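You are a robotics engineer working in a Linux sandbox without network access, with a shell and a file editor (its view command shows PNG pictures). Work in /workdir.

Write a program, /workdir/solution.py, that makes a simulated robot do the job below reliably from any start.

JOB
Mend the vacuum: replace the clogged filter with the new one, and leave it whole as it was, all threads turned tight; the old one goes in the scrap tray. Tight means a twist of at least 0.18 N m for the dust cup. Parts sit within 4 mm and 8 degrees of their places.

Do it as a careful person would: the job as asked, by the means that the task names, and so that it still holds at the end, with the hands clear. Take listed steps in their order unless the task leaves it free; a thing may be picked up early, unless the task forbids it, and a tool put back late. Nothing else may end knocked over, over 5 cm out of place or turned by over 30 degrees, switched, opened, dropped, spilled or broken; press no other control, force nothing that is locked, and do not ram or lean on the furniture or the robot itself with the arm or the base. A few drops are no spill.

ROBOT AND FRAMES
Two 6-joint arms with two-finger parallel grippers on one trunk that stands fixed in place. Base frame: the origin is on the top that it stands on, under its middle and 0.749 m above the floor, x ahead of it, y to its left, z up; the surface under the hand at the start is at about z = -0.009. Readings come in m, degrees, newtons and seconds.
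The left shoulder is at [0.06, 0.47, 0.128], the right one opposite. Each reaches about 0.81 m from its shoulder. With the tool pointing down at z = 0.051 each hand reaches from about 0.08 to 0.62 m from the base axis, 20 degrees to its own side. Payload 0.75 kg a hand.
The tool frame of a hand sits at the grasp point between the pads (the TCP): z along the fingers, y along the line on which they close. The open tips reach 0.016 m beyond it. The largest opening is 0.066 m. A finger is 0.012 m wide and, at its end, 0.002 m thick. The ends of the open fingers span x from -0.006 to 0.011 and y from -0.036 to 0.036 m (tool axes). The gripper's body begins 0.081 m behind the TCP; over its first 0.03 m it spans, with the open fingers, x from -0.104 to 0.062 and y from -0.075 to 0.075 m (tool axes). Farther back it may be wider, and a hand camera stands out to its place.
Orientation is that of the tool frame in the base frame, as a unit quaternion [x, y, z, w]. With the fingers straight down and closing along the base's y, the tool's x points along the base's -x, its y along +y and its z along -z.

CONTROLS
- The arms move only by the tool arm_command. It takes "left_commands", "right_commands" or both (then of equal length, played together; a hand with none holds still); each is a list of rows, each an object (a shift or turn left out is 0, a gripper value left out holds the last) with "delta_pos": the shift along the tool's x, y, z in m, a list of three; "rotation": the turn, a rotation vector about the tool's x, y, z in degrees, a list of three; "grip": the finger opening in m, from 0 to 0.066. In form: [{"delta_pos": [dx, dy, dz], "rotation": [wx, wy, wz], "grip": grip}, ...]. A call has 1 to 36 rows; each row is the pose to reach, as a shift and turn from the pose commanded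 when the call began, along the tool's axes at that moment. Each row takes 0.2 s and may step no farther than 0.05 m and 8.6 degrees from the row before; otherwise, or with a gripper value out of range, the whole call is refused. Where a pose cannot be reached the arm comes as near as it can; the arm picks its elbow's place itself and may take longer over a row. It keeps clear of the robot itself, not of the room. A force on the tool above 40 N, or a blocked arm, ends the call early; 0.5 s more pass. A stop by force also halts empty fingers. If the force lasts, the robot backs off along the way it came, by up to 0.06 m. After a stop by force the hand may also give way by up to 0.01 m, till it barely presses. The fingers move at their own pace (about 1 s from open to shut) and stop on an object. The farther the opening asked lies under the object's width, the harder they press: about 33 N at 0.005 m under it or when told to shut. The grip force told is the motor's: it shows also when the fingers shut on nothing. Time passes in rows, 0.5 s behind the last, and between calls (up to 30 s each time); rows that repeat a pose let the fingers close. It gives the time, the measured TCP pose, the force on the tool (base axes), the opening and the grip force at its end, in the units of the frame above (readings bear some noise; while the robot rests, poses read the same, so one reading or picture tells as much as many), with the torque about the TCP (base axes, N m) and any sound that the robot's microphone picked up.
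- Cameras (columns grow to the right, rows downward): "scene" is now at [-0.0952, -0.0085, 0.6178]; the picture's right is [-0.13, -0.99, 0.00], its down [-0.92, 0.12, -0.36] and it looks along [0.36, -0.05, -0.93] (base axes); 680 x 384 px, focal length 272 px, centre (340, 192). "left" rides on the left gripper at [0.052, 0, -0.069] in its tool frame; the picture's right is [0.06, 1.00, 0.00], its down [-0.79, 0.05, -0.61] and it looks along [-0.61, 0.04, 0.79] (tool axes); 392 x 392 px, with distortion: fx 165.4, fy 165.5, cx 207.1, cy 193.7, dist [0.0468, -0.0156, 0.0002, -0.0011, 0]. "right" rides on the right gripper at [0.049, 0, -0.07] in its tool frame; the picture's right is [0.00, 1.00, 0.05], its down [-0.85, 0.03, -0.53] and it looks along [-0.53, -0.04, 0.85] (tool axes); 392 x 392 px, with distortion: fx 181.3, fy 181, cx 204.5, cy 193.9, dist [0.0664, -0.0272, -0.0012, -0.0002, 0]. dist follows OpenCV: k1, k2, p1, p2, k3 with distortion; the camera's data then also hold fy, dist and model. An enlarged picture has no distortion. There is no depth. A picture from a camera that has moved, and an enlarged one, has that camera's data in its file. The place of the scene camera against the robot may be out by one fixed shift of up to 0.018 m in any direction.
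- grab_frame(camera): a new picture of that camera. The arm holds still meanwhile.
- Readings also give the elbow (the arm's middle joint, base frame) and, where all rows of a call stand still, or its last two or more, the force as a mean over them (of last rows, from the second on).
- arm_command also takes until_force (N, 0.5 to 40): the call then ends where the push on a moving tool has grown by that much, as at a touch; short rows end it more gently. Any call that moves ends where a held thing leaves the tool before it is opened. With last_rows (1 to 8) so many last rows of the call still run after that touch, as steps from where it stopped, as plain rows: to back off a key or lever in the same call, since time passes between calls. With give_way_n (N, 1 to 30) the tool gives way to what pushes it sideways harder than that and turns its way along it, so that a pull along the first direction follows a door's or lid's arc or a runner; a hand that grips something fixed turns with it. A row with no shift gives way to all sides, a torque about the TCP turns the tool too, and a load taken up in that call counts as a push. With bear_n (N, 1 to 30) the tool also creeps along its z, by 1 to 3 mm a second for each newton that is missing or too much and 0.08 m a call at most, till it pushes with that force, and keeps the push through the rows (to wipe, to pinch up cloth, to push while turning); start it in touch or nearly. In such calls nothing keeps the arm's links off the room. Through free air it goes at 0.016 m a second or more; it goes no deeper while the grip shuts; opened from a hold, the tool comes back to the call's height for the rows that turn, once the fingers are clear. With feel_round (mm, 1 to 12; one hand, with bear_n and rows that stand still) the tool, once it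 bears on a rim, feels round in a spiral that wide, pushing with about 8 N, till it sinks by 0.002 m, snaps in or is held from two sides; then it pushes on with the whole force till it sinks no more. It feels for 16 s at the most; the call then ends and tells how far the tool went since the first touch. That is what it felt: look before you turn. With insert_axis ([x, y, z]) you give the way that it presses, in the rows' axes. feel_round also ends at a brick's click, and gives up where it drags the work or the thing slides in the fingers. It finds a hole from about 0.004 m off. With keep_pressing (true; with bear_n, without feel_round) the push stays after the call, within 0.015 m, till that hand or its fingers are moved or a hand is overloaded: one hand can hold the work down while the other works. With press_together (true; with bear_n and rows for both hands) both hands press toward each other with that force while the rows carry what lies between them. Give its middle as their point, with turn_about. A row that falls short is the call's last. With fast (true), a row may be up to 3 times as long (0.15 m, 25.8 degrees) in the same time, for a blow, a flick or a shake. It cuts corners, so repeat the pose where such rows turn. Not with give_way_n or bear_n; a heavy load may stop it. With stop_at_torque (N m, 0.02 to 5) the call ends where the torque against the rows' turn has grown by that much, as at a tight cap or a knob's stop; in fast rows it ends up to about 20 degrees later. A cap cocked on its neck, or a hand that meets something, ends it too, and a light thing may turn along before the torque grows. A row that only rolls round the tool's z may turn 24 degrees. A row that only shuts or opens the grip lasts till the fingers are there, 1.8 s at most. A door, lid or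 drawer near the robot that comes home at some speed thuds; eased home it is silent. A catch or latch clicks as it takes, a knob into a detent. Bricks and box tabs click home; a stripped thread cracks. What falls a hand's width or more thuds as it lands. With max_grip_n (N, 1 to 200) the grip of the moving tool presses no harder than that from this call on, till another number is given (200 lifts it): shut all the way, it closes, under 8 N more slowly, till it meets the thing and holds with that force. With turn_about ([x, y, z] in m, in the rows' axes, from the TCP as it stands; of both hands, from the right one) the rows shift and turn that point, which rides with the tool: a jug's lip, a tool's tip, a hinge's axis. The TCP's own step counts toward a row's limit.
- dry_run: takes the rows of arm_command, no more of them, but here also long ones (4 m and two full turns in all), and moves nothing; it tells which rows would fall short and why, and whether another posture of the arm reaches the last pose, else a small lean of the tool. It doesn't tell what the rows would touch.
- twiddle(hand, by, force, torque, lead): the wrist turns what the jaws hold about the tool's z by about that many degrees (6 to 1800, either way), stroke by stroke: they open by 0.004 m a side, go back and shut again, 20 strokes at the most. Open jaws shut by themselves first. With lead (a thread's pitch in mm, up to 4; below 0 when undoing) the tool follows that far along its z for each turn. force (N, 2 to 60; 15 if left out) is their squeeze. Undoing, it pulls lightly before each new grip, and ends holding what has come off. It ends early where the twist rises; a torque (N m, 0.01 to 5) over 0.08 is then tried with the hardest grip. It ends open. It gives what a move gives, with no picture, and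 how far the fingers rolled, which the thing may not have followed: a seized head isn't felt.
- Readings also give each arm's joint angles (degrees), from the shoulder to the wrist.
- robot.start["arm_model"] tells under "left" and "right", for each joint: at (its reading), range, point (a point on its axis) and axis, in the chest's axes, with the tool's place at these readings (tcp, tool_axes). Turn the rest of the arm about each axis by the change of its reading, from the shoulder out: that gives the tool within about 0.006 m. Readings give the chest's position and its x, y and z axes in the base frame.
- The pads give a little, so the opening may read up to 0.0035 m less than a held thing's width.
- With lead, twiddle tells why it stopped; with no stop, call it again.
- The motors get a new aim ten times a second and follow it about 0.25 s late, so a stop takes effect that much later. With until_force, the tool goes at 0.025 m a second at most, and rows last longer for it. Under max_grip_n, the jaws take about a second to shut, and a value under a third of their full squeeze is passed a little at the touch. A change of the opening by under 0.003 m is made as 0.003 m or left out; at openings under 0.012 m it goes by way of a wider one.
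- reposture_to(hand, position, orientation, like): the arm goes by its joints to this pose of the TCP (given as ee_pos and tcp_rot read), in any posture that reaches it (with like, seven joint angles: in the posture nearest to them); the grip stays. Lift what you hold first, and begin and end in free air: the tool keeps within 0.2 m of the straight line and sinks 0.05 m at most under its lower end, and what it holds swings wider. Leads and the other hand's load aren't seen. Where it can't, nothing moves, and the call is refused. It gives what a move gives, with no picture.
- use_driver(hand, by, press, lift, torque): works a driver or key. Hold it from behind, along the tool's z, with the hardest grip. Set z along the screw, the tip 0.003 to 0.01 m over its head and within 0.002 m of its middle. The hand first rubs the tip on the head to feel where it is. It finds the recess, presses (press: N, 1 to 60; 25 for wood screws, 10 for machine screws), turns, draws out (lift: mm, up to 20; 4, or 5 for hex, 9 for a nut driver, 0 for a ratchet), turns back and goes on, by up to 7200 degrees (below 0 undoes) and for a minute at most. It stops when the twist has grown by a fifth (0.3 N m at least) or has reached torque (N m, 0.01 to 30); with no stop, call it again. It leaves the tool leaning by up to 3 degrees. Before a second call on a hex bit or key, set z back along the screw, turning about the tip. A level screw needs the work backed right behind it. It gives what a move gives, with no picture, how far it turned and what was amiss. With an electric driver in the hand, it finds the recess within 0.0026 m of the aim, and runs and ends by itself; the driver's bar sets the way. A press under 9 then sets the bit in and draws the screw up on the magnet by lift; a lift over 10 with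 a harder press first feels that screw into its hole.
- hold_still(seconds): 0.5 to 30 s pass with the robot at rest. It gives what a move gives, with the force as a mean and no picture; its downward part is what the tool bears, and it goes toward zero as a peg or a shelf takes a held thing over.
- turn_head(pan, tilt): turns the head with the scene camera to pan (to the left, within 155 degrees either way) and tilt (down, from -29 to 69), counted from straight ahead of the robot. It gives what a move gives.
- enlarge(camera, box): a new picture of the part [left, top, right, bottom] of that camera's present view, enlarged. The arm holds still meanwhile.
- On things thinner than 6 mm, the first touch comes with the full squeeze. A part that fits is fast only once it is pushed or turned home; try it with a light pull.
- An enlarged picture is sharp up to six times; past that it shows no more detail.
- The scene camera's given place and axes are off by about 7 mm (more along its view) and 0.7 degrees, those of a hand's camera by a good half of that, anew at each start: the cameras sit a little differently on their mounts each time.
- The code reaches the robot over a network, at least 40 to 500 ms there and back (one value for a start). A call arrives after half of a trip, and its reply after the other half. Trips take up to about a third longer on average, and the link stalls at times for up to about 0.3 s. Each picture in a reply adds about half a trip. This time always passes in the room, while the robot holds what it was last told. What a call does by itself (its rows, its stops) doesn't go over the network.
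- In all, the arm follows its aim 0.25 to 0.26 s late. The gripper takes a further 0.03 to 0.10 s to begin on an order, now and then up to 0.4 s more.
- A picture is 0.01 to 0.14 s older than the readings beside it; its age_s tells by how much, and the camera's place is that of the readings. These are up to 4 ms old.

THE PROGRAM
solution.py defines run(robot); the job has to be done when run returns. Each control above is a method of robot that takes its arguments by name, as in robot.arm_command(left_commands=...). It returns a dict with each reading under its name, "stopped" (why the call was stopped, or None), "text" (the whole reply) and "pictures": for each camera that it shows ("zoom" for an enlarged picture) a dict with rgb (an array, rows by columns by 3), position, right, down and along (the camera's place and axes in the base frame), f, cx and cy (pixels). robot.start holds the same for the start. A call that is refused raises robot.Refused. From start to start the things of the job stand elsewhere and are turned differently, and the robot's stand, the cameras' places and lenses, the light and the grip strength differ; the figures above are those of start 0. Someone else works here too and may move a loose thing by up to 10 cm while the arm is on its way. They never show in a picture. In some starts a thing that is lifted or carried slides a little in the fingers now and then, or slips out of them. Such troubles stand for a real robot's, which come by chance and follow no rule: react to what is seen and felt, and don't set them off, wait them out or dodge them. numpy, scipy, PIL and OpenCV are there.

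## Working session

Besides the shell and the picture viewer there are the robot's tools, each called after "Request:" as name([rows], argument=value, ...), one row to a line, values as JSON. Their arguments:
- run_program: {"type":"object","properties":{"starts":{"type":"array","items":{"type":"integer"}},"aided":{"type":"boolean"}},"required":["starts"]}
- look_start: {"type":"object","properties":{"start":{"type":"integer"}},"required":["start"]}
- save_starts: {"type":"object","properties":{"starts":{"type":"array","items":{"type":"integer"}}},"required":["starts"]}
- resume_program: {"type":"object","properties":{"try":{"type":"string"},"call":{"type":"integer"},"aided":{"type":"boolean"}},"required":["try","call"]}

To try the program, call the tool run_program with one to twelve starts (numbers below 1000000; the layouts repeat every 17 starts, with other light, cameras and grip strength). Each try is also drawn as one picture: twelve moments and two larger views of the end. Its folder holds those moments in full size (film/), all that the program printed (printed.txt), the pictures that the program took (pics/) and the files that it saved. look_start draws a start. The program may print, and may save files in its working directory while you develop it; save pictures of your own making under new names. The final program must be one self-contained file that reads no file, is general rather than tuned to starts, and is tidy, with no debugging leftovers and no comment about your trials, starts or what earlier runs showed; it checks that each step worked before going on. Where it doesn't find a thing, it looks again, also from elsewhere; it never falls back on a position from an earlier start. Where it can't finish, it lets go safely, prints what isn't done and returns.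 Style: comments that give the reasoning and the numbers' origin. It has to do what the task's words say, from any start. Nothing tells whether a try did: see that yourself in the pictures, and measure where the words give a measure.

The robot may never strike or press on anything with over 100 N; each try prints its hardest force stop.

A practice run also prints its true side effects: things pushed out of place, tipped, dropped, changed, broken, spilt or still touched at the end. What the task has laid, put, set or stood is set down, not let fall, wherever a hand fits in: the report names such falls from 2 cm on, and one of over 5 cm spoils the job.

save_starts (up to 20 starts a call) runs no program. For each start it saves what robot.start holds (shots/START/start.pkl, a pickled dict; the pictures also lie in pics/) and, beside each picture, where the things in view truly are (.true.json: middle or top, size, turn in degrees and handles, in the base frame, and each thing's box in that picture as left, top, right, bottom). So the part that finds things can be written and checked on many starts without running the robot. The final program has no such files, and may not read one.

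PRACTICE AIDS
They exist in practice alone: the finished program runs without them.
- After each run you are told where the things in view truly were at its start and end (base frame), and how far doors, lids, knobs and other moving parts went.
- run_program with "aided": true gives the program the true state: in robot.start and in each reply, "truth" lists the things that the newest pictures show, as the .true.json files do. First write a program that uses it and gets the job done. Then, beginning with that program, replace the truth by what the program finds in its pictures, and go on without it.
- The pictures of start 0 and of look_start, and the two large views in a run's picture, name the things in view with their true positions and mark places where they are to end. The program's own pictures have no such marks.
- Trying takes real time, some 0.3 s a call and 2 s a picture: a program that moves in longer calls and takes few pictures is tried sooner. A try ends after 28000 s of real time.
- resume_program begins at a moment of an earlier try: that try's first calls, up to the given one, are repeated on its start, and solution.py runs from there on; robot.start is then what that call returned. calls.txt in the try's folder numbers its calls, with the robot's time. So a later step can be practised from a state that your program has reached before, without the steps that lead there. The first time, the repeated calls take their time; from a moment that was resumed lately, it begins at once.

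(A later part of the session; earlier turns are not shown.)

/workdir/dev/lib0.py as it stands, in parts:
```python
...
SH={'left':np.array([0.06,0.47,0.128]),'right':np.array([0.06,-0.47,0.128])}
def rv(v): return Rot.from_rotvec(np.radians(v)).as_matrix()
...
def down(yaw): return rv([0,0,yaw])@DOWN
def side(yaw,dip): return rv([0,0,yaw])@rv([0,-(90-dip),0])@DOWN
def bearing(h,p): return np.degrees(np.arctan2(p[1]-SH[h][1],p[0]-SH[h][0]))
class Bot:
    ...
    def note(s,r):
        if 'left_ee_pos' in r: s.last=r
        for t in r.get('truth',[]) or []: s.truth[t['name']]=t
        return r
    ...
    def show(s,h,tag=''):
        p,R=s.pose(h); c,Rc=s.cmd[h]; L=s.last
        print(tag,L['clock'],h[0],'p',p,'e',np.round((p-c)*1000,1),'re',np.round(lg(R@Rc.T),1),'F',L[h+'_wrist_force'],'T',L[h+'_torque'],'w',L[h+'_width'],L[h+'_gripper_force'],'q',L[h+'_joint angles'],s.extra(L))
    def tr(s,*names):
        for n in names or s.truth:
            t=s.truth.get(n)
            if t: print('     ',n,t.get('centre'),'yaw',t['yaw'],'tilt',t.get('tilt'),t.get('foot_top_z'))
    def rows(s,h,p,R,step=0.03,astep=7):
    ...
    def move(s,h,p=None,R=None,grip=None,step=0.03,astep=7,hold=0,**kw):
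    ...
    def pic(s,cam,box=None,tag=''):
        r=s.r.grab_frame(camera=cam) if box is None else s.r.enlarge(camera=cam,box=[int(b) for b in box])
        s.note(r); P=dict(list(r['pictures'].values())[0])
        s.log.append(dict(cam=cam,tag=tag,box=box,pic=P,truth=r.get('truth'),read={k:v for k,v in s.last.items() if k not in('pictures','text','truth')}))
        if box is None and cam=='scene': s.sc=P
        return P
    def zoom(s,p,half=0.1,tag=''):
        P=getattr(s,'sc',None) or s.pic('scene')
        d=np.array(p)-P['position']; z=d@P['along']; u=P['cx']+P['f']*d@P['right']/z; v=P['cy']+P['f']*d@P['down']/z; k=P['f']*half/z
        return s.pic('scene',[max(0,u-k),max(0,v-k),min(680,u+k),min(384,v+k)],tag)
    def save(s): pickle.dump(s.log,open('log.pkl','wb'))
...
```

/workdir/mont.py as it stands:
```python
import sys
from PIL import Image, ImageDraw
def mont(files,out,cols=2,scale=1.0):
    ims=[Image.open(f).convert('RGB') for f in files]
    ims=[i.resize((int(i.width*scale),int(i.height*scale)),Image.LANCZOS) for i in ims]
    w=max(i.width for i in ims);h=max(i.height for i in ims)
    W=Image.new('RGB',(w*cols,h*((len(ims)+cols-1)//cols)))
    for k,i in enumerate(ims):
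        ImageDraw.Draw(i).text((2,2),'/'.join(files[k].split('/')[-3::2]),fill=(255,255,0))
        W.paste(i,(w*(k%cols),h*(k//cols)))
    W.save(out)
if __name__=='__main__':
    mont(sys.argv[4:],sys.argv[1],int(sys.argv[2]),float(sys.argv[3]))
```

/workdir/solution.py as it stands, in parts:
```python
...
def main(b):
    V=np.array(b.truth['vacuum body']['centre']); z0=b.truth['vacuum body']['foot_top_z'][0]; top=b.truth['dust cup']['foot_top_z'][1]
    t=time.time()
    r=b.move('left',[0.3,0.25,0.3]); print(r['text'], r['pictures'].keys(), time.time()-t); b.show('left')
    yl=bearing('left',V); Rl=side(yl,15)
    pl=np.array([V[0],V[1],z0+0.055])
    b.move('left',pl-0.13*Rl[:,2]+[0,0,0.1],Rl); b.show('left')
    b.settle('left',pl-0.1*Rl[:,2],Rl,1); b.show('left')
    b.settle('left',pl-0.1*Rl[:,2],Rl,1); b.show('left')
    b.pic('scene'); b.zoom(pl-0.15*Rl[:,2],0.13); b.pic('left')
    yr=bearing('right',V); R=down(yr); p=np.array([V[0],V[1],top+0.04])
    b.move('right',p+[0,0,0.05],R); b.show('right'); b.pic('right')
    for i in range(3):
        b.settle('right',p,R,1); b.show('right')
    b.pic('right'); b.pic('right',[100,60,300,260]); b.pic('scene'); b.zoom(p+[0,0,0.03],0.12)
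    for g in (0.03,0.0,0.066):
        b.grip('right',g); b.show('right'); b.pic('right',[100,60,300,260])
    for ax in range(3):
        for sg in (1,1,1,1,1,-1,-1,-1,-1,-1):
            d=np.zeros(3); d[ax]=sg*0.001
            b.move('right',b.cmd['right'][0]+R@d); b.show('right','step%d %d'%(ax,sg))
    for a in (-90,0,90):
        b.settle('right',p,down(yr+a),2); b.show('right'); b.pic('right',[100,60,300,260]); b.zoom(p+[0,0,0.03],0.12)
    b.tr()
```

View /workdir/pics/a.png

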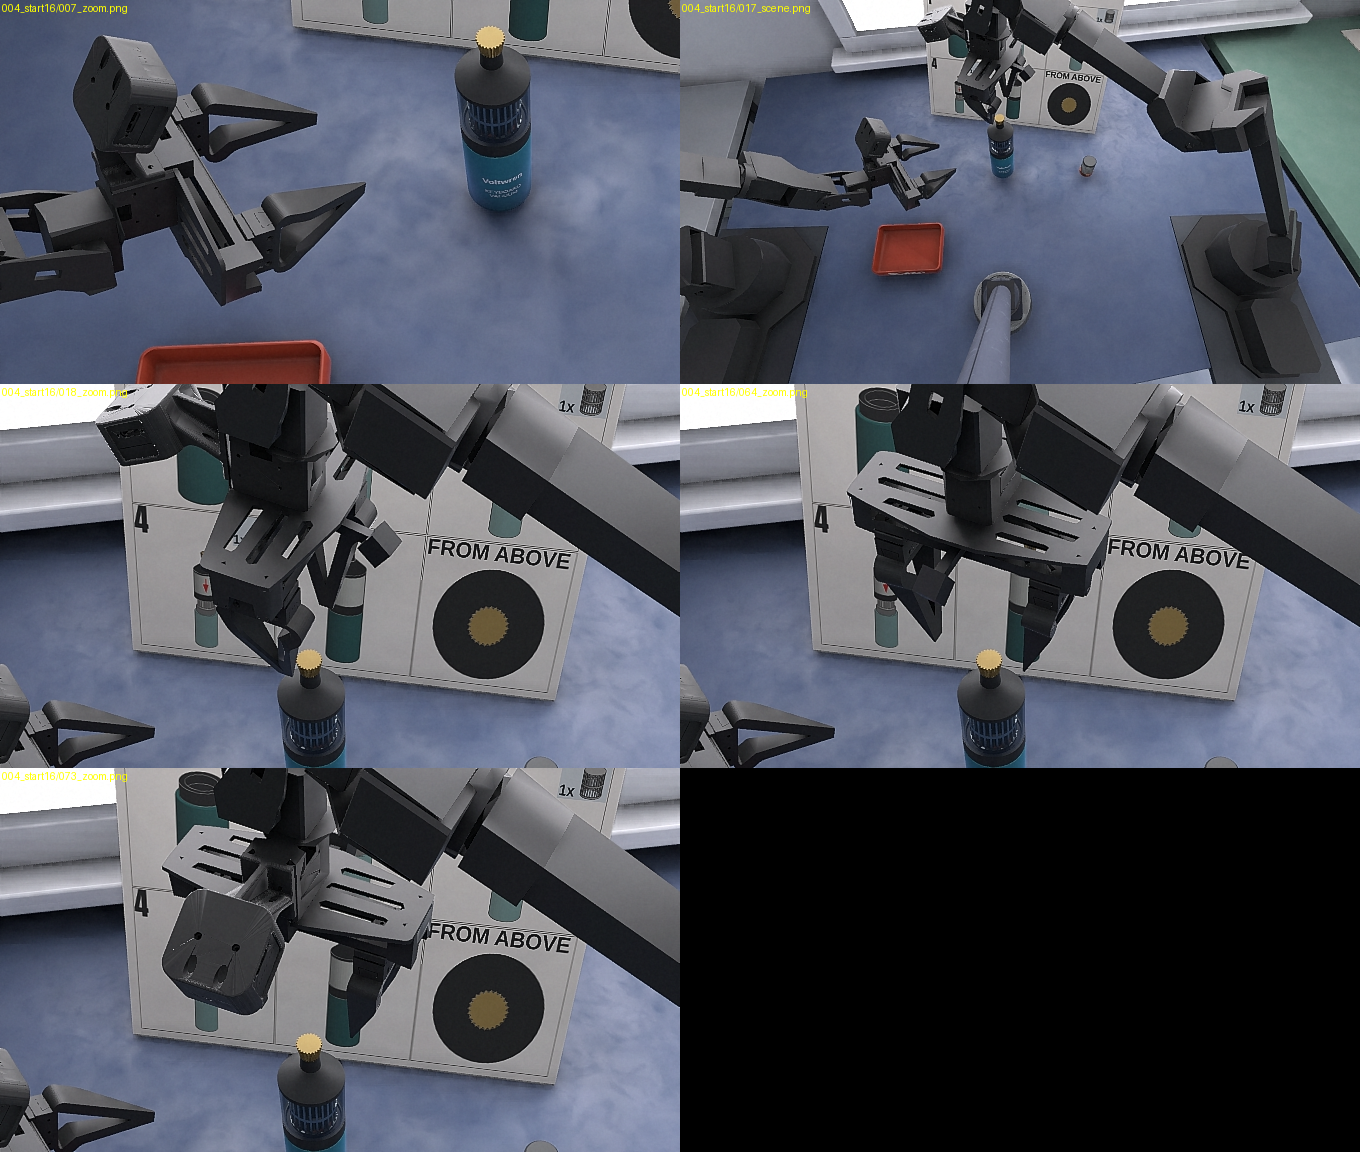

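View /workdir/pics/b.png

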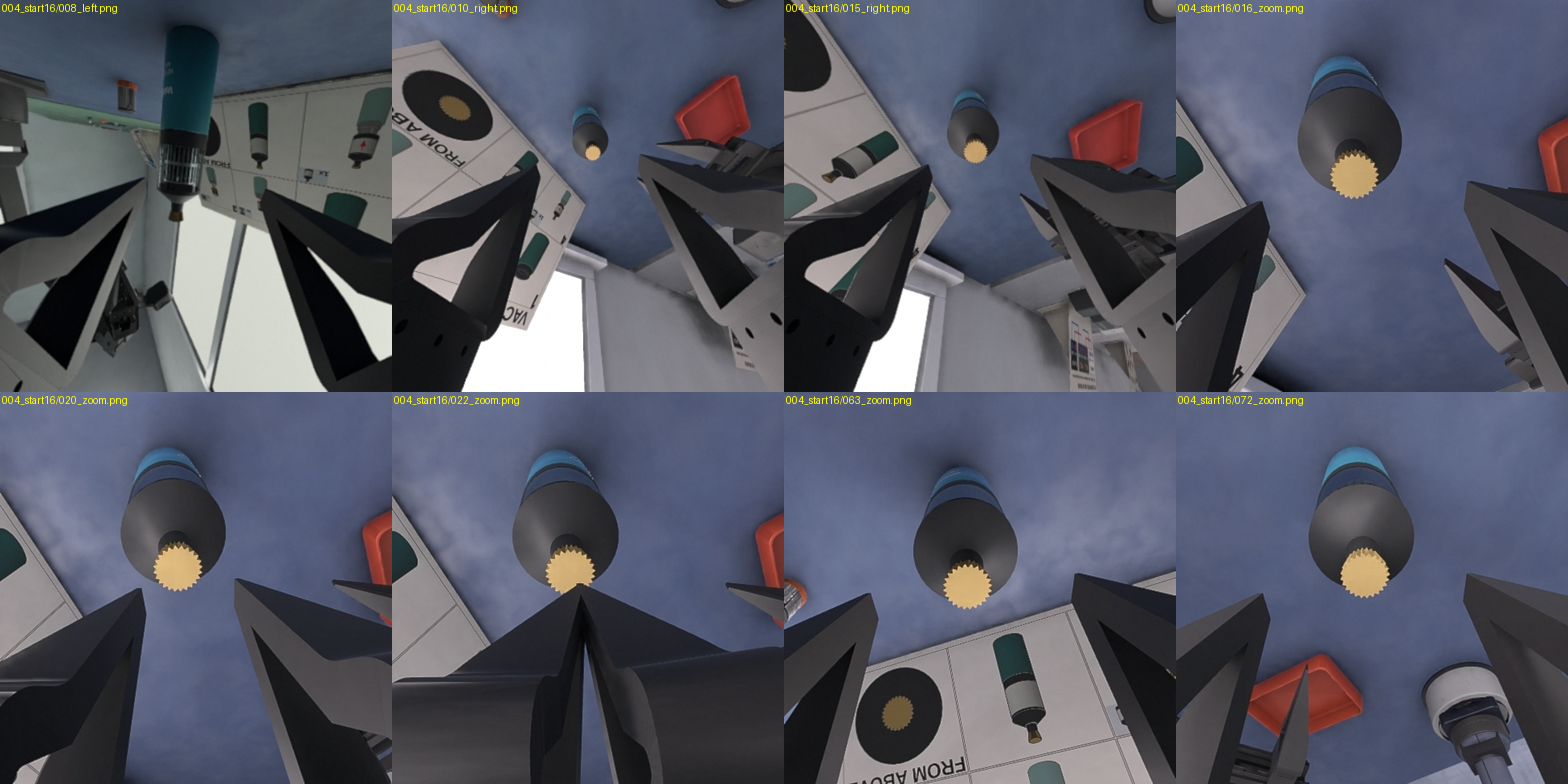

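```bash
cd /workdir; cat > dev/kin.py <<'E'
L1,L2,L3,BEND=0.30585,0.3,0.19975,11.228
SIGN={'right':np.ones(6),'left':np.array([-1,1,1,-1,1,-1.])}
def Rz(a): return rv([0,0,a])
def Ry(a): return rv([0,a,0])
def fk(h,q,jac=False):
    A=Rz(q[0]); e=SH[h]+A@Ry(q[1]+BEND)[:,2]*L1; B=A@Ry(q[1]+q[2]); w=e+B[:,2]*L2
    C=B@Rz(q[3]); R=C@Ry(q[4])@Rz(q[5]); p=w+R[:,2]*L3
    if not jac: return p,R
    ax=[A[:,2],A[:,1],A[:,1],B[:,2],C[:,1],R[:,2]]; pt=[SH[h],SH[h],e,w,w,w]
    return np.array([np.r_[np.cross(a,p-o),a] for a,o in zip(ax,pt)]).T
def ik(h,p,R):
    w=p-R[:,2]*L3-SH[h]; r=np.hypot(w[0],w[1]); d=min(np.linalg.norm(w),L1+L2-1e-4)
    q1=np.degrees(np.arctan2(w[1],w[0])); a=np.degrees(np.arctan2(r,w[2]))
    up=a-np.degrees(np.arccos((L1**2+d*d-L2**2)/(2*L1*d))); fo=a+np.degrees(np.arccos((L2**2+d*d-L1**2)/(2*L2*d)))
    M=(Rz(q1)@Ry(fo)).T@R; sg=1 if M[0,2]>=0 else -1
    q4=np.degrees(np.arctan2(sg*M[1,2],sg*M[0,2])); N=Rz(-q4)@M
    return np.array([q1,up-BEND,fo-up+BEND,q4,np.degrees(np.arctan2(N[0,2],N[2,2])),np.degrees(np.arctan2(N[1,0],N[1,1]))])
def joints(b,h): return np.array(b.last[h+'_joint angles'])[[0,1,3,4,5,6]]*SIGN[h]
def repost(b,h,p,R):
    p=np.array(p,float); q=ik(h,p,R)*SIGN[h]
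    r=b.note(b.r.reposture_to(hand=h,position=p.tolist(),orientation=Rot.from_matrix(R).as_quat().tolist(),like=np.insert(q,2,0).tolist()))
    b.cmd[h]=(p,R); return r
E
cat > dev/e2.py <<'E'
def main(b):
    V=np.array(b.truth['vacuum body']['centre']); z0=b.truth['vacuum body']['foot_top_z'][0]; top=b.truth['dust cup']['foot_top_z'][1]
    rec=[]
    def R_(h,tag): rec.append((h,tag,b.cmd[h],{k:v for k,v in b.last.items() if k not in('pictures','truth')}))
    yl=bearing('left',V); Rl=side(yl,15)
    pl=np.array([V[0],V[1],z0+0.06])
    repost(b,'left',pl-0.1*Rl[:,2]+[0,0,0.08],Rl); b.show('left'); R_('left','rp')
    p=np.array([0.33,-0.22,0.14]); repost(b,'right',p+[0,0,0.1],down(bearing('right',p))); b.show('right'); R_('right','rp')
    b.move('right',p); R_('right','mv')
    rng=np.random.default_rng(0)
    for h in ('right','left'):
        q0=ik(h,*b.cmd[h])
        for k in [3,1.5,1,0.5,0,-0.5,-1,-3,-2.7,-2.4,-2.1,-1.8,-1.5,-1.2,-0.9,-0.6,-.3,0,0.1,0.2,0.3,0.4]:
            b.move(h,*fk(h,q0+k*np.array([1,1,-1,1,1,1]))); R_(h,k)
        b.note(b.r.hold_still(seconds=3)); R_(h,'hold')
        for k in range(8):
            b.move(h,*fk(h,q0+rng.uniform(-2,2,6)),hold=2); R_(h,'rand')
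        b.note(b.r.hold_still(seconds=3)); R_(h,'hold')
    print(b.r.dry_run(right_commands=[dict(delta_pos=[0,0,0.01])])['text'])
    print(b.r.dry_run(right_commands=[dict(delta_pos=[0,0,-0.5])])['text'])
    pickle.dump(rec,open('rec.pkl','wb'))
    b.move('left',pl-0.06*Rl[:,2]+[0,0,0.02],Rl); b.pic('left'); b.pic('left',[60,0,340,280]); b.pic('left',[130,130,270,270]);b.pic('left',[130,0,270,140])
    b.zoom(b.truth['new filter']['centre'],0.04)
    F=np.array(b.truth['new filter']['centre'])
    b.move('right',p+[0,0,0.1]); b.move('right',F+[0,0,0.12],down(bearing('right',F))); b.move('right',F+[0,0,0.05]);b.show('right'); b.pic('right',[130,70,270,210])
E
cat dev/lib0.py dev/kin.py dev/e2.py > solution.py
cat > dev/an2.py <<'E'
import sys
exec(open('dev/lib0.py').read()); exec(open('dev/kin.py').read())
np.set_printoptions(formatter={'float':lambda x:'%5.2f'%x})
rec=pickle.load(open(sys.argv[1]+'/rec.pkl','rb'))
for h,tag,c,L in rec:
    p=np.array(L[h+'_ee_pos']); R=Rot.from_quat(L[h+'_tcp_rot']).as_matrix()
    qr=np.array(L[h+'_joint angles'])[[0,1,3,4,5,6]]*SIGN[h]; q=ik(h,p,R); qc=ik(h,*c)
    tau=fk(h,q,True).T@np.r_[L[h+'_wrist_force'],L[h+'_torque']]
    print(h[0],'%5s'%tag,'e',qc-qr,'tau',-tau,'fk %.1f'%(np.linalg.norm(fk(h,qr)[0]-p)*1000))
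E
```

```text
(no output)
```

Request:
run_program(starts=[4], aided=true)

```text
start 4: the program ran to its end; ended at 108 s after 80 calls; force stops 0; side effects: none; picture: runs/005_start4/film.png
truly, at the start (base frame, m): vacuum body middle [0.232, -0.108, 0.047], turned -89.0 degrees; new filter middle [0.371, 0.039, 0.023], turned 118.0 degrees; steel filter cage middle [0.232, -0.108, 0.118], turned -89.0 degrees; dust cup middle [0.232, -0.108, 0.137], turned -11.0 degrees; clogged filter middle [0.232, -0.108, 0.111], turned -89.0 degrees; scrap tray inside top [0.301, 0.373, 0.003], turned -76.0 degrees; vacuum leaflet middle [0.524, 0.115, 0.129], turned -80.0 degrees; scrap tray middle [0.301, 0.373, 0.013], turned -76.0 degrees
truly, at the end (base frame, m): vacuum body middle [0.232, -0.108, 0.047], turned -89.0 degrees; new filter middle [0.371, 0.039, 0.023], turned 118.0 degrees; steel filter cage middle [0.232, -0.108, 0.118], turned -89.0 degrees; dust cup middle [0.232, -0.108, 0.137], turned -11.0 degrees; clogged filter middle [0.232, -0.108, 0.111], turned -89.0 degrees; vacuum leaflet middle [0.524, 0.115, 0.129], turned -80.0 degrees; scrap tray middle [0.301, 0.373, 0.013], turned -76.0 degrees
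 3.5 l p [ 0.2058 -0.0162  0.1458] e [  1.3  -0.8 -19.1] re [2.3 0.8 0.4] F [5.2, -11.4, -4.9] T [0.38, 0.06, -0.05] w 0.0661 0.0 q [73.4, 8.5, 0.0, 126.1, 0.6, -27.0, -0.4] []
 5.2 r p [ 0.3314 -0.2163  0.2277] e [  1.4   3.7 -12.3] re [-1.4  1.6  0. ] F [10.2, 10.1, 5.2] T [-0.18, 0.34, -0.07] w 0.0661 0.1 q [43.0, 3.6, 0.0, 85.7, 0.1, 92.7, 0.1] []
every row is in reach
right hand would fall short: row 1 (row 1: joint 5 at its end (1 is at the shoulder); short by 0.25 m and 0.0 degrees; no clear posture reaches the last pose from here)
 107.0 r p [0.3643 0.0017 0.0564] e [ -6.7 -37.3 -16.6] re [-2.4  1.7 -2.7] F [15.9, 25.8, 0.0] T [-0.23, 0.25, -0.05] w 0.0661 0.1 q [57.1, 51.5, 0.0, 40.8, 0.2, 90.6, 1.1] ["right joints allow a turn about the tool's z of: [170.0, -170.0]"]
```

```bash
cd /workdir; d=$(ls -d runs/*|tail -1); python3 dev/an2.py $d; python3 mont.py pics/a.png 3 1 $(ls $d/pics/*.png | tail -6)
```

```text
l    rp e [-0.03 -2.11  0.08  0.60 -0.56 -0.40] tau [-0.82 -3.09  0.99  0.08 -0.57 -0.07] fk 1.0
r    rp e [-0.20 -1.93  0.03 -0.10 -0.10 -0.10] tau [-0.08  0.13  3.96 -0.19  2.46 -0.07] fk 0.3
r    mv e [-0.20 -0.20  0.36  0.00 -0.56 -0.10] tau [ 0.14  1.89  1.51 -0.04 -0.22 -0.04] fk 0.5
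r     3 e [ 0.10  0.10 -1.14  0.20  0.64  0.40] tau [-0.23 -0.89 -4.35  0.18 -2.19  0.06] fk 0.2
r   1.5 e [-0.20 -1.40  0.06 -0.30 -0.46 -0.20] tau [-0.14  0.71  3.44 -0.28  1.68 -0.04] fk 0.4
r     1 e [-0.20 -1.90  0.06 -0.20 -0.56 -0.20] tau [-0.61  0.17  3.97 -0.50  2.28 -0.05] fk 0.3
r   0.5 e [-0.20 -2.10  0.16 -0.10 -0.56 -0.20] tau [ 0.14 -0.15  3.85 -0.11  2.38 -0.06] fk 0.3
r     0 e [-0.00 -2.10  0.16 -0.20 -0.56 -0.10] tau [-0.20  0.46  4.14 -0.26  2.27 -0.03] fk 0.3
r  -0.5 e [-0.10 -2.00 -0.04 -0.20 -0.36 -0.00] tau [-0.16  0.01  4.16 -0.19  2.55 -0.04] fk 0.3
r    -1 e [-0.00 -1.90  0.06 -0.30 -0.46 -0.10] tau [-0.33  0.43  4.26 -0.32  2.40 -0.10] fk 0.3
r    -3 e [-0.20 -2.10  0.36 -0.10 -0.76  0.10] tau [-0.19 -0.00  3.84 -0.15  2.31 -0.06] fk 0.2
r  -2.7 e [ 0.20 -1.70 -0.14  0.20 -0.26  0.10] tau [ 0.09 -1.12 -0.24  0.17  0.63  0.07] fk 0.5
r  -2.4 e [ 0.10 -1.40 -0.44  0.50  0.04  0.10] tau [ 0.03 -0.35  0.70  0.17  0.68  0.05] fk 0.6
r  -2.1 e [ 0.30 -1.10 -0.64  0.10  0.24  0.40] tau [ 0.11 -1.83 -2.74  0.11 -0.60  0.07] fk 0.3
r  -1.8 e [ 0.20 -0.80 -0.74  0.10  0.34  0.40] tau [ 0.32 -1.61 -3.51  0.25 -1.23  0.06] fk 0.3
r  -1.5 e [-0.00 -0.50 -0.54  0.30 -0.06 -0.10] tau [ 0.01 -1.15 -3.92  0.06 -1.73  0.06] fk 0.8
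r  -1.2 e [ 0.20 -0.20 -0.84  0.20  0.24  0.10] tau [ 0.67 -0.21 -2.41  0.40 -1.51  0.03] fk 0.4
r  -0.9 e [ 0.10 -0.20 -0.54  0.20 -0.06  0.10] tau [ 0.23 -1.17 -4.20  0.15 -1.92  0.01] fk 0.3
r  -0.6 e [-0.10  0.00 -0.74  0.50  0.24 -0.00] tau [ 0.63 -0.81 -3.54  0.44 -1.75  0.07] fk 0.3
r  -0.3 e [-0.00 -0.10 -0.74  0.50  0.14  0.20] tau [ 0.45 -1.27 -4.17  0.33 -1.85  0.03] fk 0.4
r     0 e [-0.00 -0.20 -0.54  0.50  0.04 -0.10] tau [ 0.35 -1.01 -4.19  0.29 -2.01  0.05] fk 0.3
r   0.1 e [ 0.10 -0.10 -0.64 -0.10  0.14  0.10] tau [-0.05 -1.31 -4.45  0.07 -2.03 -0.02] fk 0.2
r   0.2 e [ 0.20  0.00 -0.74  0.00  0.24  0.20] tau [ 0.25 -0.90 -3.81  0.20 -1.80  0.00] fk 0.2
r   0.3 e [ 0.30  0.10 -0.84  0.10  0.34  0.30] tau [ 0.11 -1.11 -4.25  0.16 -2.01  0.02] fk 0.2
r   0.4 e [ 0.30  0.20 -0.94  0.20  0.44  0.40] tau [ 0.08 -0.32 -3.30  0.18 -1.86  0.05] fk 0.4
r  hold e [ 0.30  0.20 -0.94  0.20  0.44  0.40] tau [ 0.40 -0.85 -3.52  0.36 -1.73  0.06] fk 0.4
r  rand e [ 0.15 -1.12 -0.58 -0.23  0.09  0.25] tau [ 0.79 -2.01 -3.14  0.22 -0.73  0.01] fk 0.2
r  rand e [ 0.02  0.02  0.13  0.34  0.00 -0.19] tau [ 0.12  1.78  1.79  0.11  0.45 -0.03] fk 0.3
r  rand e [ 0.23 -1.87  0.08 -0.10  0.19  0.47] tau [ 0.69 -0.09  3.88  0.31  2.82 -0.01] fk 0.2
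r  rand e [-0.20 -0.31 -0.63 -0.10 -0.38  0.29] tau [-0.47 -1.09 -4.05 -0.37 -2.50 -0.01] fk 0.3
r  rand e [ 0.06 -0.46  0.05  0.22 -0.22 -0.20] tau [ 0.46  1.50  2.48  0.34  0.71  0.06] fk 0.3
r  rand e [ 0.25 -0.44 -0.60 -0.01 -0.36 -0.06] tau [ 0.72 -1.27 -3.84  0.28 -2.06 -0.05] fk 0.7
r  rand e [-0.06 -0.24  0.40  0.03 -0.17  0.19] tau [-0.27  1.70  1.70 -0.24  0.42  0.00] fk 0.1
r  rand e [ 0.37 -2.25 -0.57  0.06 -0.45  0.29] tau [ 0.00 -2.73 -1.80  0.16 -0.12  0.03] fk 0.6
r  hold e [ 0.37 -2.25 -0.57  0.06 -0.45  0.29] tau [ 0.18 -2.63 -1.78  0.24 -0.14  0.04] fk 0.6
l     3 e [ 0.17 -0.11 -0.82  0.30 -0.06 -0.20] tau [ 0.70  1.02 -1.53 -0.08 -0.06  0.04] fk 0.5
l   1.5 e [-0.33 -1.61  0.28 -0.40 -0.86 -0.10] tau [-0.17 -0.81  2.18 -0.04  0.15 -0.08] fk 0.3
l     1 e [-0.03 -2.01  0.18  0.60 -0.86 -0.60] tau [-0.46 -2.62  1.63  0.05 -0.20 -0.02] fk 0.5
l   0.5 e [ 0.07 -2.01  0.08  1.00 -0.76 -1.00] tau [-0.95 -2.83  1.20  0.08 -0.47 -0.09] fk 0.4
l     0 e [-0.13 -1.91 -0.02  0.20 -0.56 -0.30] tau [-0.43 -2.70  1.64  0.05 -0.38 -0.02] fk 0.5
l  -0.5 e [-0.33 -1.91 -0.12 -0.70 -0.26  0.40] tau [-0.33 -2.92  1.28  0.13 -0.52  0.07] fk 0.5
l    -1 e [-0.23 -2.01 -0.12 -0.30 -0.36 -0.10] tau [-0.59 -2.90  1.21  0.05 -0.55 -0.06] fk 0.5
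l    -3 e [-0.23 -1.91 -0.02  0.10 -0.56 -0.60] tau [-0.50 -3.17  1.01  0.01 -0.68 -0.09] fk 0.3
l  -2.7 e [ 0.17 -1.41 -0.52  0.50 -0.26 -0.40] tau [ 0.38 -3.13 -0.77 -0.05 -0.76  0.03] fk 0.6
l  -2.4 e [ 0.07 -1.11 -0.82 -0.20  0.04  0.20] tau [ 0.65 -1.33 -1.46 -0.09 -0.79  0.02] fk 0.5
l  -2.1 e [ 0.07 -0.81 -1.02 -0.60  0.04  0.50] tau [ 0.76 -1.56 -3.04 -0.09 -0.80  0.05] fk 0.6
l  -1.8 e [ 0.17 -0.51 -1.12  0.00  0.34  0.20] tau [-0.35 -0.15 -2.61  0.04 -0.47 -0.04] fk 0.6
l  -1.5 e [ 0.07 -0.21 -1.02 -0.40  0.24  0.50] tau [ 0.57 -0.18 -3.03 -0.05 -0.49  0.05] fk 0.4
l  -1.2 e [ 0.07 -0.11 -0.82  0.30 -0.16 -0.20] tau [-0.51  1.43 -1.69  0.04 -0.24 -0.06] fk 0.4
l  -0.9 e [ 0.17 -0.11 -0.62  0.10 -0.26 -0.10] tau [-0.10  0.72 -2.33  0.00 -0.18 -0.03] fk 0.2
l  -0.6 e [ 0.17 -0.01 -0.82  0.20 -0.26 -0.00] tau [ 0.82  1.68 -1.60 -0.11 -0.19  0.04] fk 0.4
l  -0.3 e [ 0.07 -0.11 -0.82 -0.50  0.04  0.40] tau [ 0.41  1.41 -1.91 -0.00 -0.10  0.08] fk 0.4
l     0 e [ 0.27  0.09 -0.82  0.60 -0.06 -0.30] tau [ 0.03  0.82 -2.63  0.00 -0.21  0.01] fk 0.5
l   0.1 e [ 0.27 -0.01 -0.92  0.60  0.04 -0.10] tau [ 1.02  1.35 -1.58 -0.13 -0.10  0.06] fk 0.5
l   0.2 e [ 0.27 -0.01 -0.72  0.60 -0.26 -0.20] tau [ 0.28  0.91 -2.64  0.05 -0.21  0.10] fk 0.3
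l   0.3 e [ 0.27 -0.01 -0.72  0.50 -0.16 -0.10] tau [ 0.63  0.82 -2.16 -0.07 -0.20  0.05] fk 0.5
l   0.4 e [ 0.17  0.09 -0.62  0.10 -0.46 -0.00] tau [ 0.52  0.93 -2.46 -0.02 -0.21  0.09] fk 0.4
l  hold e [ 0.17  0.09 -0.62  0.10 -0.46 -0.00] tau [ 0.64  0.63 -2.75 -0.03 -0.28  0.09] fk 0.4
l  rand e [-0.29  0.02 -0.07 -0.34 -0.06 -0.17] tau [-0.62  2.13  2.26  0.01  1.03 -0.10] fk 0.4
l  rand e [-0.18 -1.71 -0.82 -1.11 -0.64  0.71] tau [ 0.82 -3.59 -2.61 -0.13 -1.53  0.04] fk 0.7
l  rand e [-0.01 -1.52 -1.06 -0.48 -0.37  0.49] tau [ 0.72 -3.05 -2.96 -0.10 -1.47  0.04] fk 0.9
l  rand e [-0.13  0.26 -0.36 -0.08 -0.05  0.11] tau [-0.53  2.57  2.57  0.06  1.04 -0.01] fk 0.5
l  rand e [ 0.23  0.01 -0.12  0.40 -0.08 -0.22] tau [ 0.44  2.86  2.83 -0.04  1.21  0.04] fk 0.2
l  rand e [ 0.27 -1.97 -0.29  0.29 -0.35 -0.46] tau [ 0.17 -2.78  1.37 -0.04 -0.46 -0.01] fk 0.8
l  rand e [-0.17 -0.87 -0.48  0.33 -0.41 -0.28] tau [-0.39 -0.33  1.47  0.10  0.02  0.03] fk 0.9
l  rand e [-0.02  0.06 -1.16 -1.05 -0.14  0.83] tau [ 0.18  0.52 -2.59 -0.06 -0.33 -0.00] fk 0.8
l  hold e [-0.02  0.06 -1.16 -1.05 -0.14  0.83] tau [-0.14  0.49 -2.46  0.02 -0.28  0.02] fk 0.8
```

View /workdir/pics/a.png

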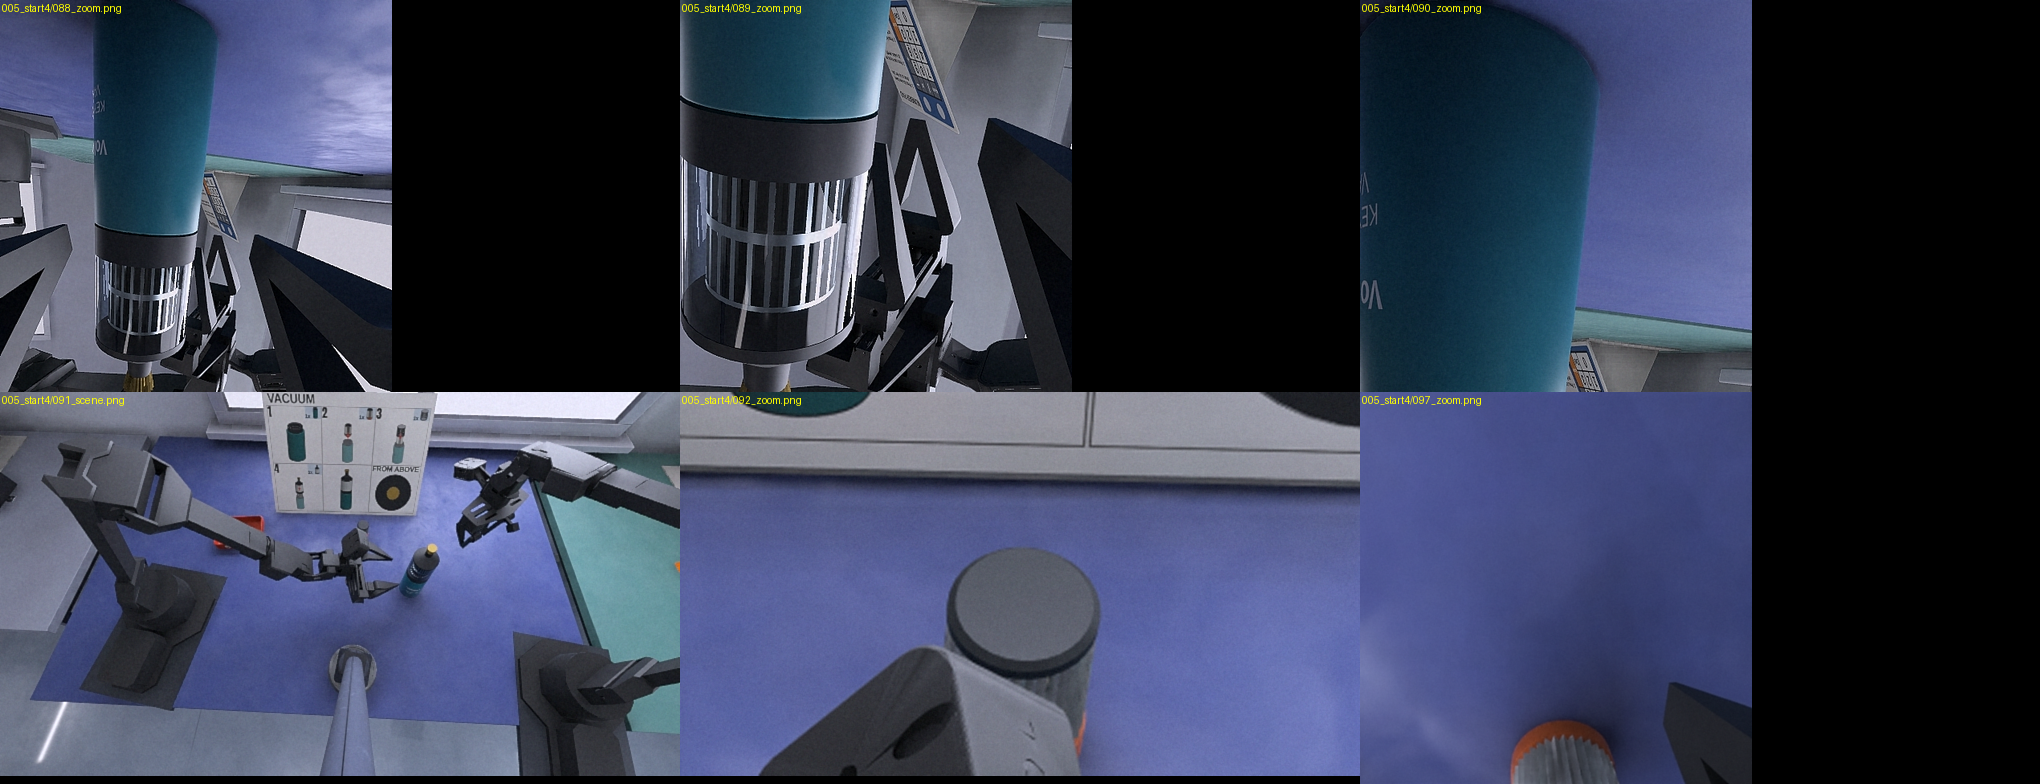

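```bash
cd /workdir; cat > dev/an2.py <<'E'
import sys
exec(open('dev/lib0.py').read()); exec(open('dev/kin.py').read())
np.set_printoptions(formatter={'float':lambda x:'%6.2f'%x})
rec=pickle.load(open(sys.argv[1]+'/rec.pkl','rb'))
for H in ('right','left'):
  E=[];T1=[];T2=[];T3=[];DQ=[]
  for h,tag,c,L in rec:
    if h!=H: continue
    p=np.array(L[h+'_ee_pos']); R=Rot.from_quat(L[h+'_tcp_rot']).as_matrix()
    qr=np.array(L[h+'_joint angles'])[[0,1,3,4,5,6]]*SIGN[h]; q=ik(h,p,R); qc=ik(h,*c)
    J=fk(h,q,True); E.append(qc-qr); T1.append(-J[:3].T@L[h+'_wrist_force']); T2.append(-J[3:].T@L[h+'_torque']); DQ.append(q-qr)
  E=np.array(E); print(H,'ik-read',np.mean(DQ,0),np.std(DQ,0))
  A=np.c_[E,np.ones(len(E))]
  for nm,T,js in (('F',np.array(T1),range(3)),('T',np.array(T2),range(3,6))):
    for j in js:
      x=np.linalg.lstsq(A,T[:,j],rcond=None)[0]; print(nm,j,x,'res %.3f'%np.std(A@x-T[:,j]),'range %.2f %.2f'%(T[:,j].min(),T[:,j].max()))
E
python3 dev/an2.py runs/005_start4
```

```text
right ik-read [  0.00  -0.02   0.01   0.01  -0.02   0.05] [  0.04   0.05   0.05   0.07   0.06   0.07]
F 0 [  1.01   0.02   0.08   0.38   0.28  -0.41   0.15] res 0.277 range -0.66 0.81
F 1 [ -0.59   0.51   2.63  -0.58   0.67  -1.10   1.12] res 0.588 range -2.42 2.17
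F 2 [ -1.27  -1.82   5.92  -1.65   3.26  -2.47   0.53] res 1.166 range -4.80 4.57
T 3 [  0.15  -0.00  -0.07   0.27   0.02  -0.04  -0.04] res 0.044 range -0.13 0.13
T 4 [  0.24   0.10   0.17   0.19   0.58   0.05   0.19] res 0.156 range -0.40 0.41
T 5 [  0.03  -0.01  -0.01   0.13   0.01   0.06  -0.02] res 0.024 range -0.10 0.07
left ik-read [ -0.02  -0.00   0.00  -0.05  -0.06  -0.02] [  0.05   0.04   0.04   0.17   0.08   0.15]
F 0 [  2.26  -0.02  -0.04  -0.07  -0.40   0.81  -0.12] res 0.383 range -0.99 1.07
F 1 [ -1.25   2.26   1.71   0.55   0.66   0.43   2.43] res 0.592 range -3.27 2.85
F 2 [ -3.33  -0.17   4.59   0.56   2.31   0.14   2.44] res 0.892 range -3.42 2.82
T 3 [  0.16   0.00   0.04   0.08  -0.04   0.21   0.02] res 0.042 range -0.10 0.10
T 4 [  0.90   0.24   0.08  -0.28   0.01  -0.12   0.17] res 0.188 range -0.45 0.44
T 5 [  0.13   0.00   0.04   0.10  -0.05   0.21   0.02] res 0.037 range -0.10 0.10
```

```bash
cd /workdir; cat > dev/an2.py <<'E'
import sys
exec(open('dev/lib0.py').read()); exec(open('dev/kin.py').read())
np.set_printoptions(formatter={'float':lambda x:'%6.2f'%x})
rec=pickle.load(open(sys.argv[1]+'/rec.pkl','rb'))
for H in ('right','left'):
 for back in (0,0.1,0.2):
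  E=[];T1=[]
  for h,tag,c,L in rec:
    if h!=H: continue
    p=np.array(L[h+'_ee_pos']); R=Rot.from_quat(L[h+'_tcp_rot']).as_matrix()
    qr=np.array(L[h+'_joint angles'])[[0,1,3,4,5,6]]*SIGN[h]; q=ik(h,p,R); qc=ik(h,*c)
    J=fk(h,q,True); E.append(qc-qr); F=np.array(L[h+'_wrist_force']); T1.append(-J.T@np.r_[F,L[h+'_torque']+np.cross(-back*R[:,2],F)])
  E=np.array(E); T=np.array(T1); print(H,back,end=' ')
  for j in range(6):
      A=np.c_[E[:,j],np.ones(len(E))]
      x=np.linalg.lstsq(A,T[:,j],rcond=None)[0]; print('| %.2f %.2f r%.2f'%(x[0],x[1],np.std(A@x-T[:,j])),end=' ')
  print()
E
python3 dev/an2.py runs/005_start4
```

```text
right 0 | 0.84 0.07 r0.30 | 0.09 -0.43 r1.14 | 6.92 1.79 r1.53 | 0.72 0.02 r0.18 | -3.02 -0.44 r1.40 | 0.11 -0.01 r0.04 
right 0.1 | 0.86 0.07 r0.30 | 1.04 0.52 r0.63 | 5.03 1.22 r1.04 | 0.54 0.01 r0.11 | -1.15 -0.17 r0.68 | 0.11 -0.01 r0.04 
right 0.2 | 0.88 0.06 r0.30 | 1.98 1.47 r0.32 | 3.14 0.64 r0.67 | 0.36 -0.01 r0.06 | 0.73 0.09 r0.18 | 0.11 -0.01 r0.04 
left 0 | 1.57 0.03 r0.47 | 2.13 1.13 r0.70 | 4.14 1.57 r0.95 | 0.03 -0.01 r0.07 | 0.39 -0.18 r0.55 | 0.06 0.01 r0.05 
left 0.1 | 1.26 0.03 r0.38 | 2.11 1.25 r0.44 | 3.71 1.45 r0.78 | 0.01 -0.00 r0.03 | 0.52 -0.02 r0.32 | 0.06 0.01 r0.05 
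left 0.2 | 0.95 0.02 r0.28 | 2.10 1.36 r0.27 | 3.28 1.34 r0.66 | -0.02 0.01 r0.06 | 0.64 0.14 r0.28 | 0.06 0.01 r0.05 
```

```bash
cd /workdir; python3 - <<'E'
import json,numpy as np
rows=[]
for s in range(17):
    T={t['name']:t for t in json.load(open(f'shots/{s}/pics/000_scene.true.json'))['things']}
    b,c,g,f=T['vacuum body'],T['dust cup'],T['steel filter cage'],T['new filter']; o=T.get('clogged filter')
    k=(b['size'][2]+c['size'][2]+g['size'][2]+f['size'][2]+b['size'][0])/(0.092+0.102+0.043+0.046+0.052)
    dy=(c['yaw']-b['yaw'])%360
    rows.append([k,dy]+[x/k*1000 for x in (b['size'][0],b['size'][2],c['size'][2],g['size'][0],g['size'][2],f['size'][0],f['size'][2],c['centre'][2]-b['centre'][2],g['centre'][2]-b['centre'][2],(o['centre'][2]-b['centre'][2]) if o else np.nan)])
R=np.array(rows); np.set_printoptions(precision=2,suppress=True,linewidth=150)
print(R[:,0]); print(np.nanmean(R,0)[2:]); print(np.nanstd(R,0)[2:]); print(np.polyfit(R[:,1]/360,R[:,9],1))
E
python3 - <<'E'
from PIL import Image
a=Image.open('/workdir/runs/003_start10/pics/001_zoom.png').crop((200,170,360,270)).resize((800,500),Image.LANCZOS)
b=Image.open('/workdir/runs/005_start4/pics/087_left.png').resize((784,784),Image.LANCZOS).rotate(180)
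W=Image.new('RGB',(1584,784)); W.paste(a,(0,0)); W.paste(b,(800,0)); W.save('/workdir/pics/a.png')
E
```

```text
[1.03 1.07 1.07 1.07 1.04 0.93 1.04 1.03 0.98 0.93 1.04 1.01 0.94 0.98 1.01 0.98 0.98]
[ 51.87  92.04 102.09  38.6   42.98  31.75  46.02  85.79  67.71  61.13]
[0.26 0.27 0.3  0.26 0.21 0.23 0.21 0.61 0.36 0.39]
[ 3.32 85.26]
```

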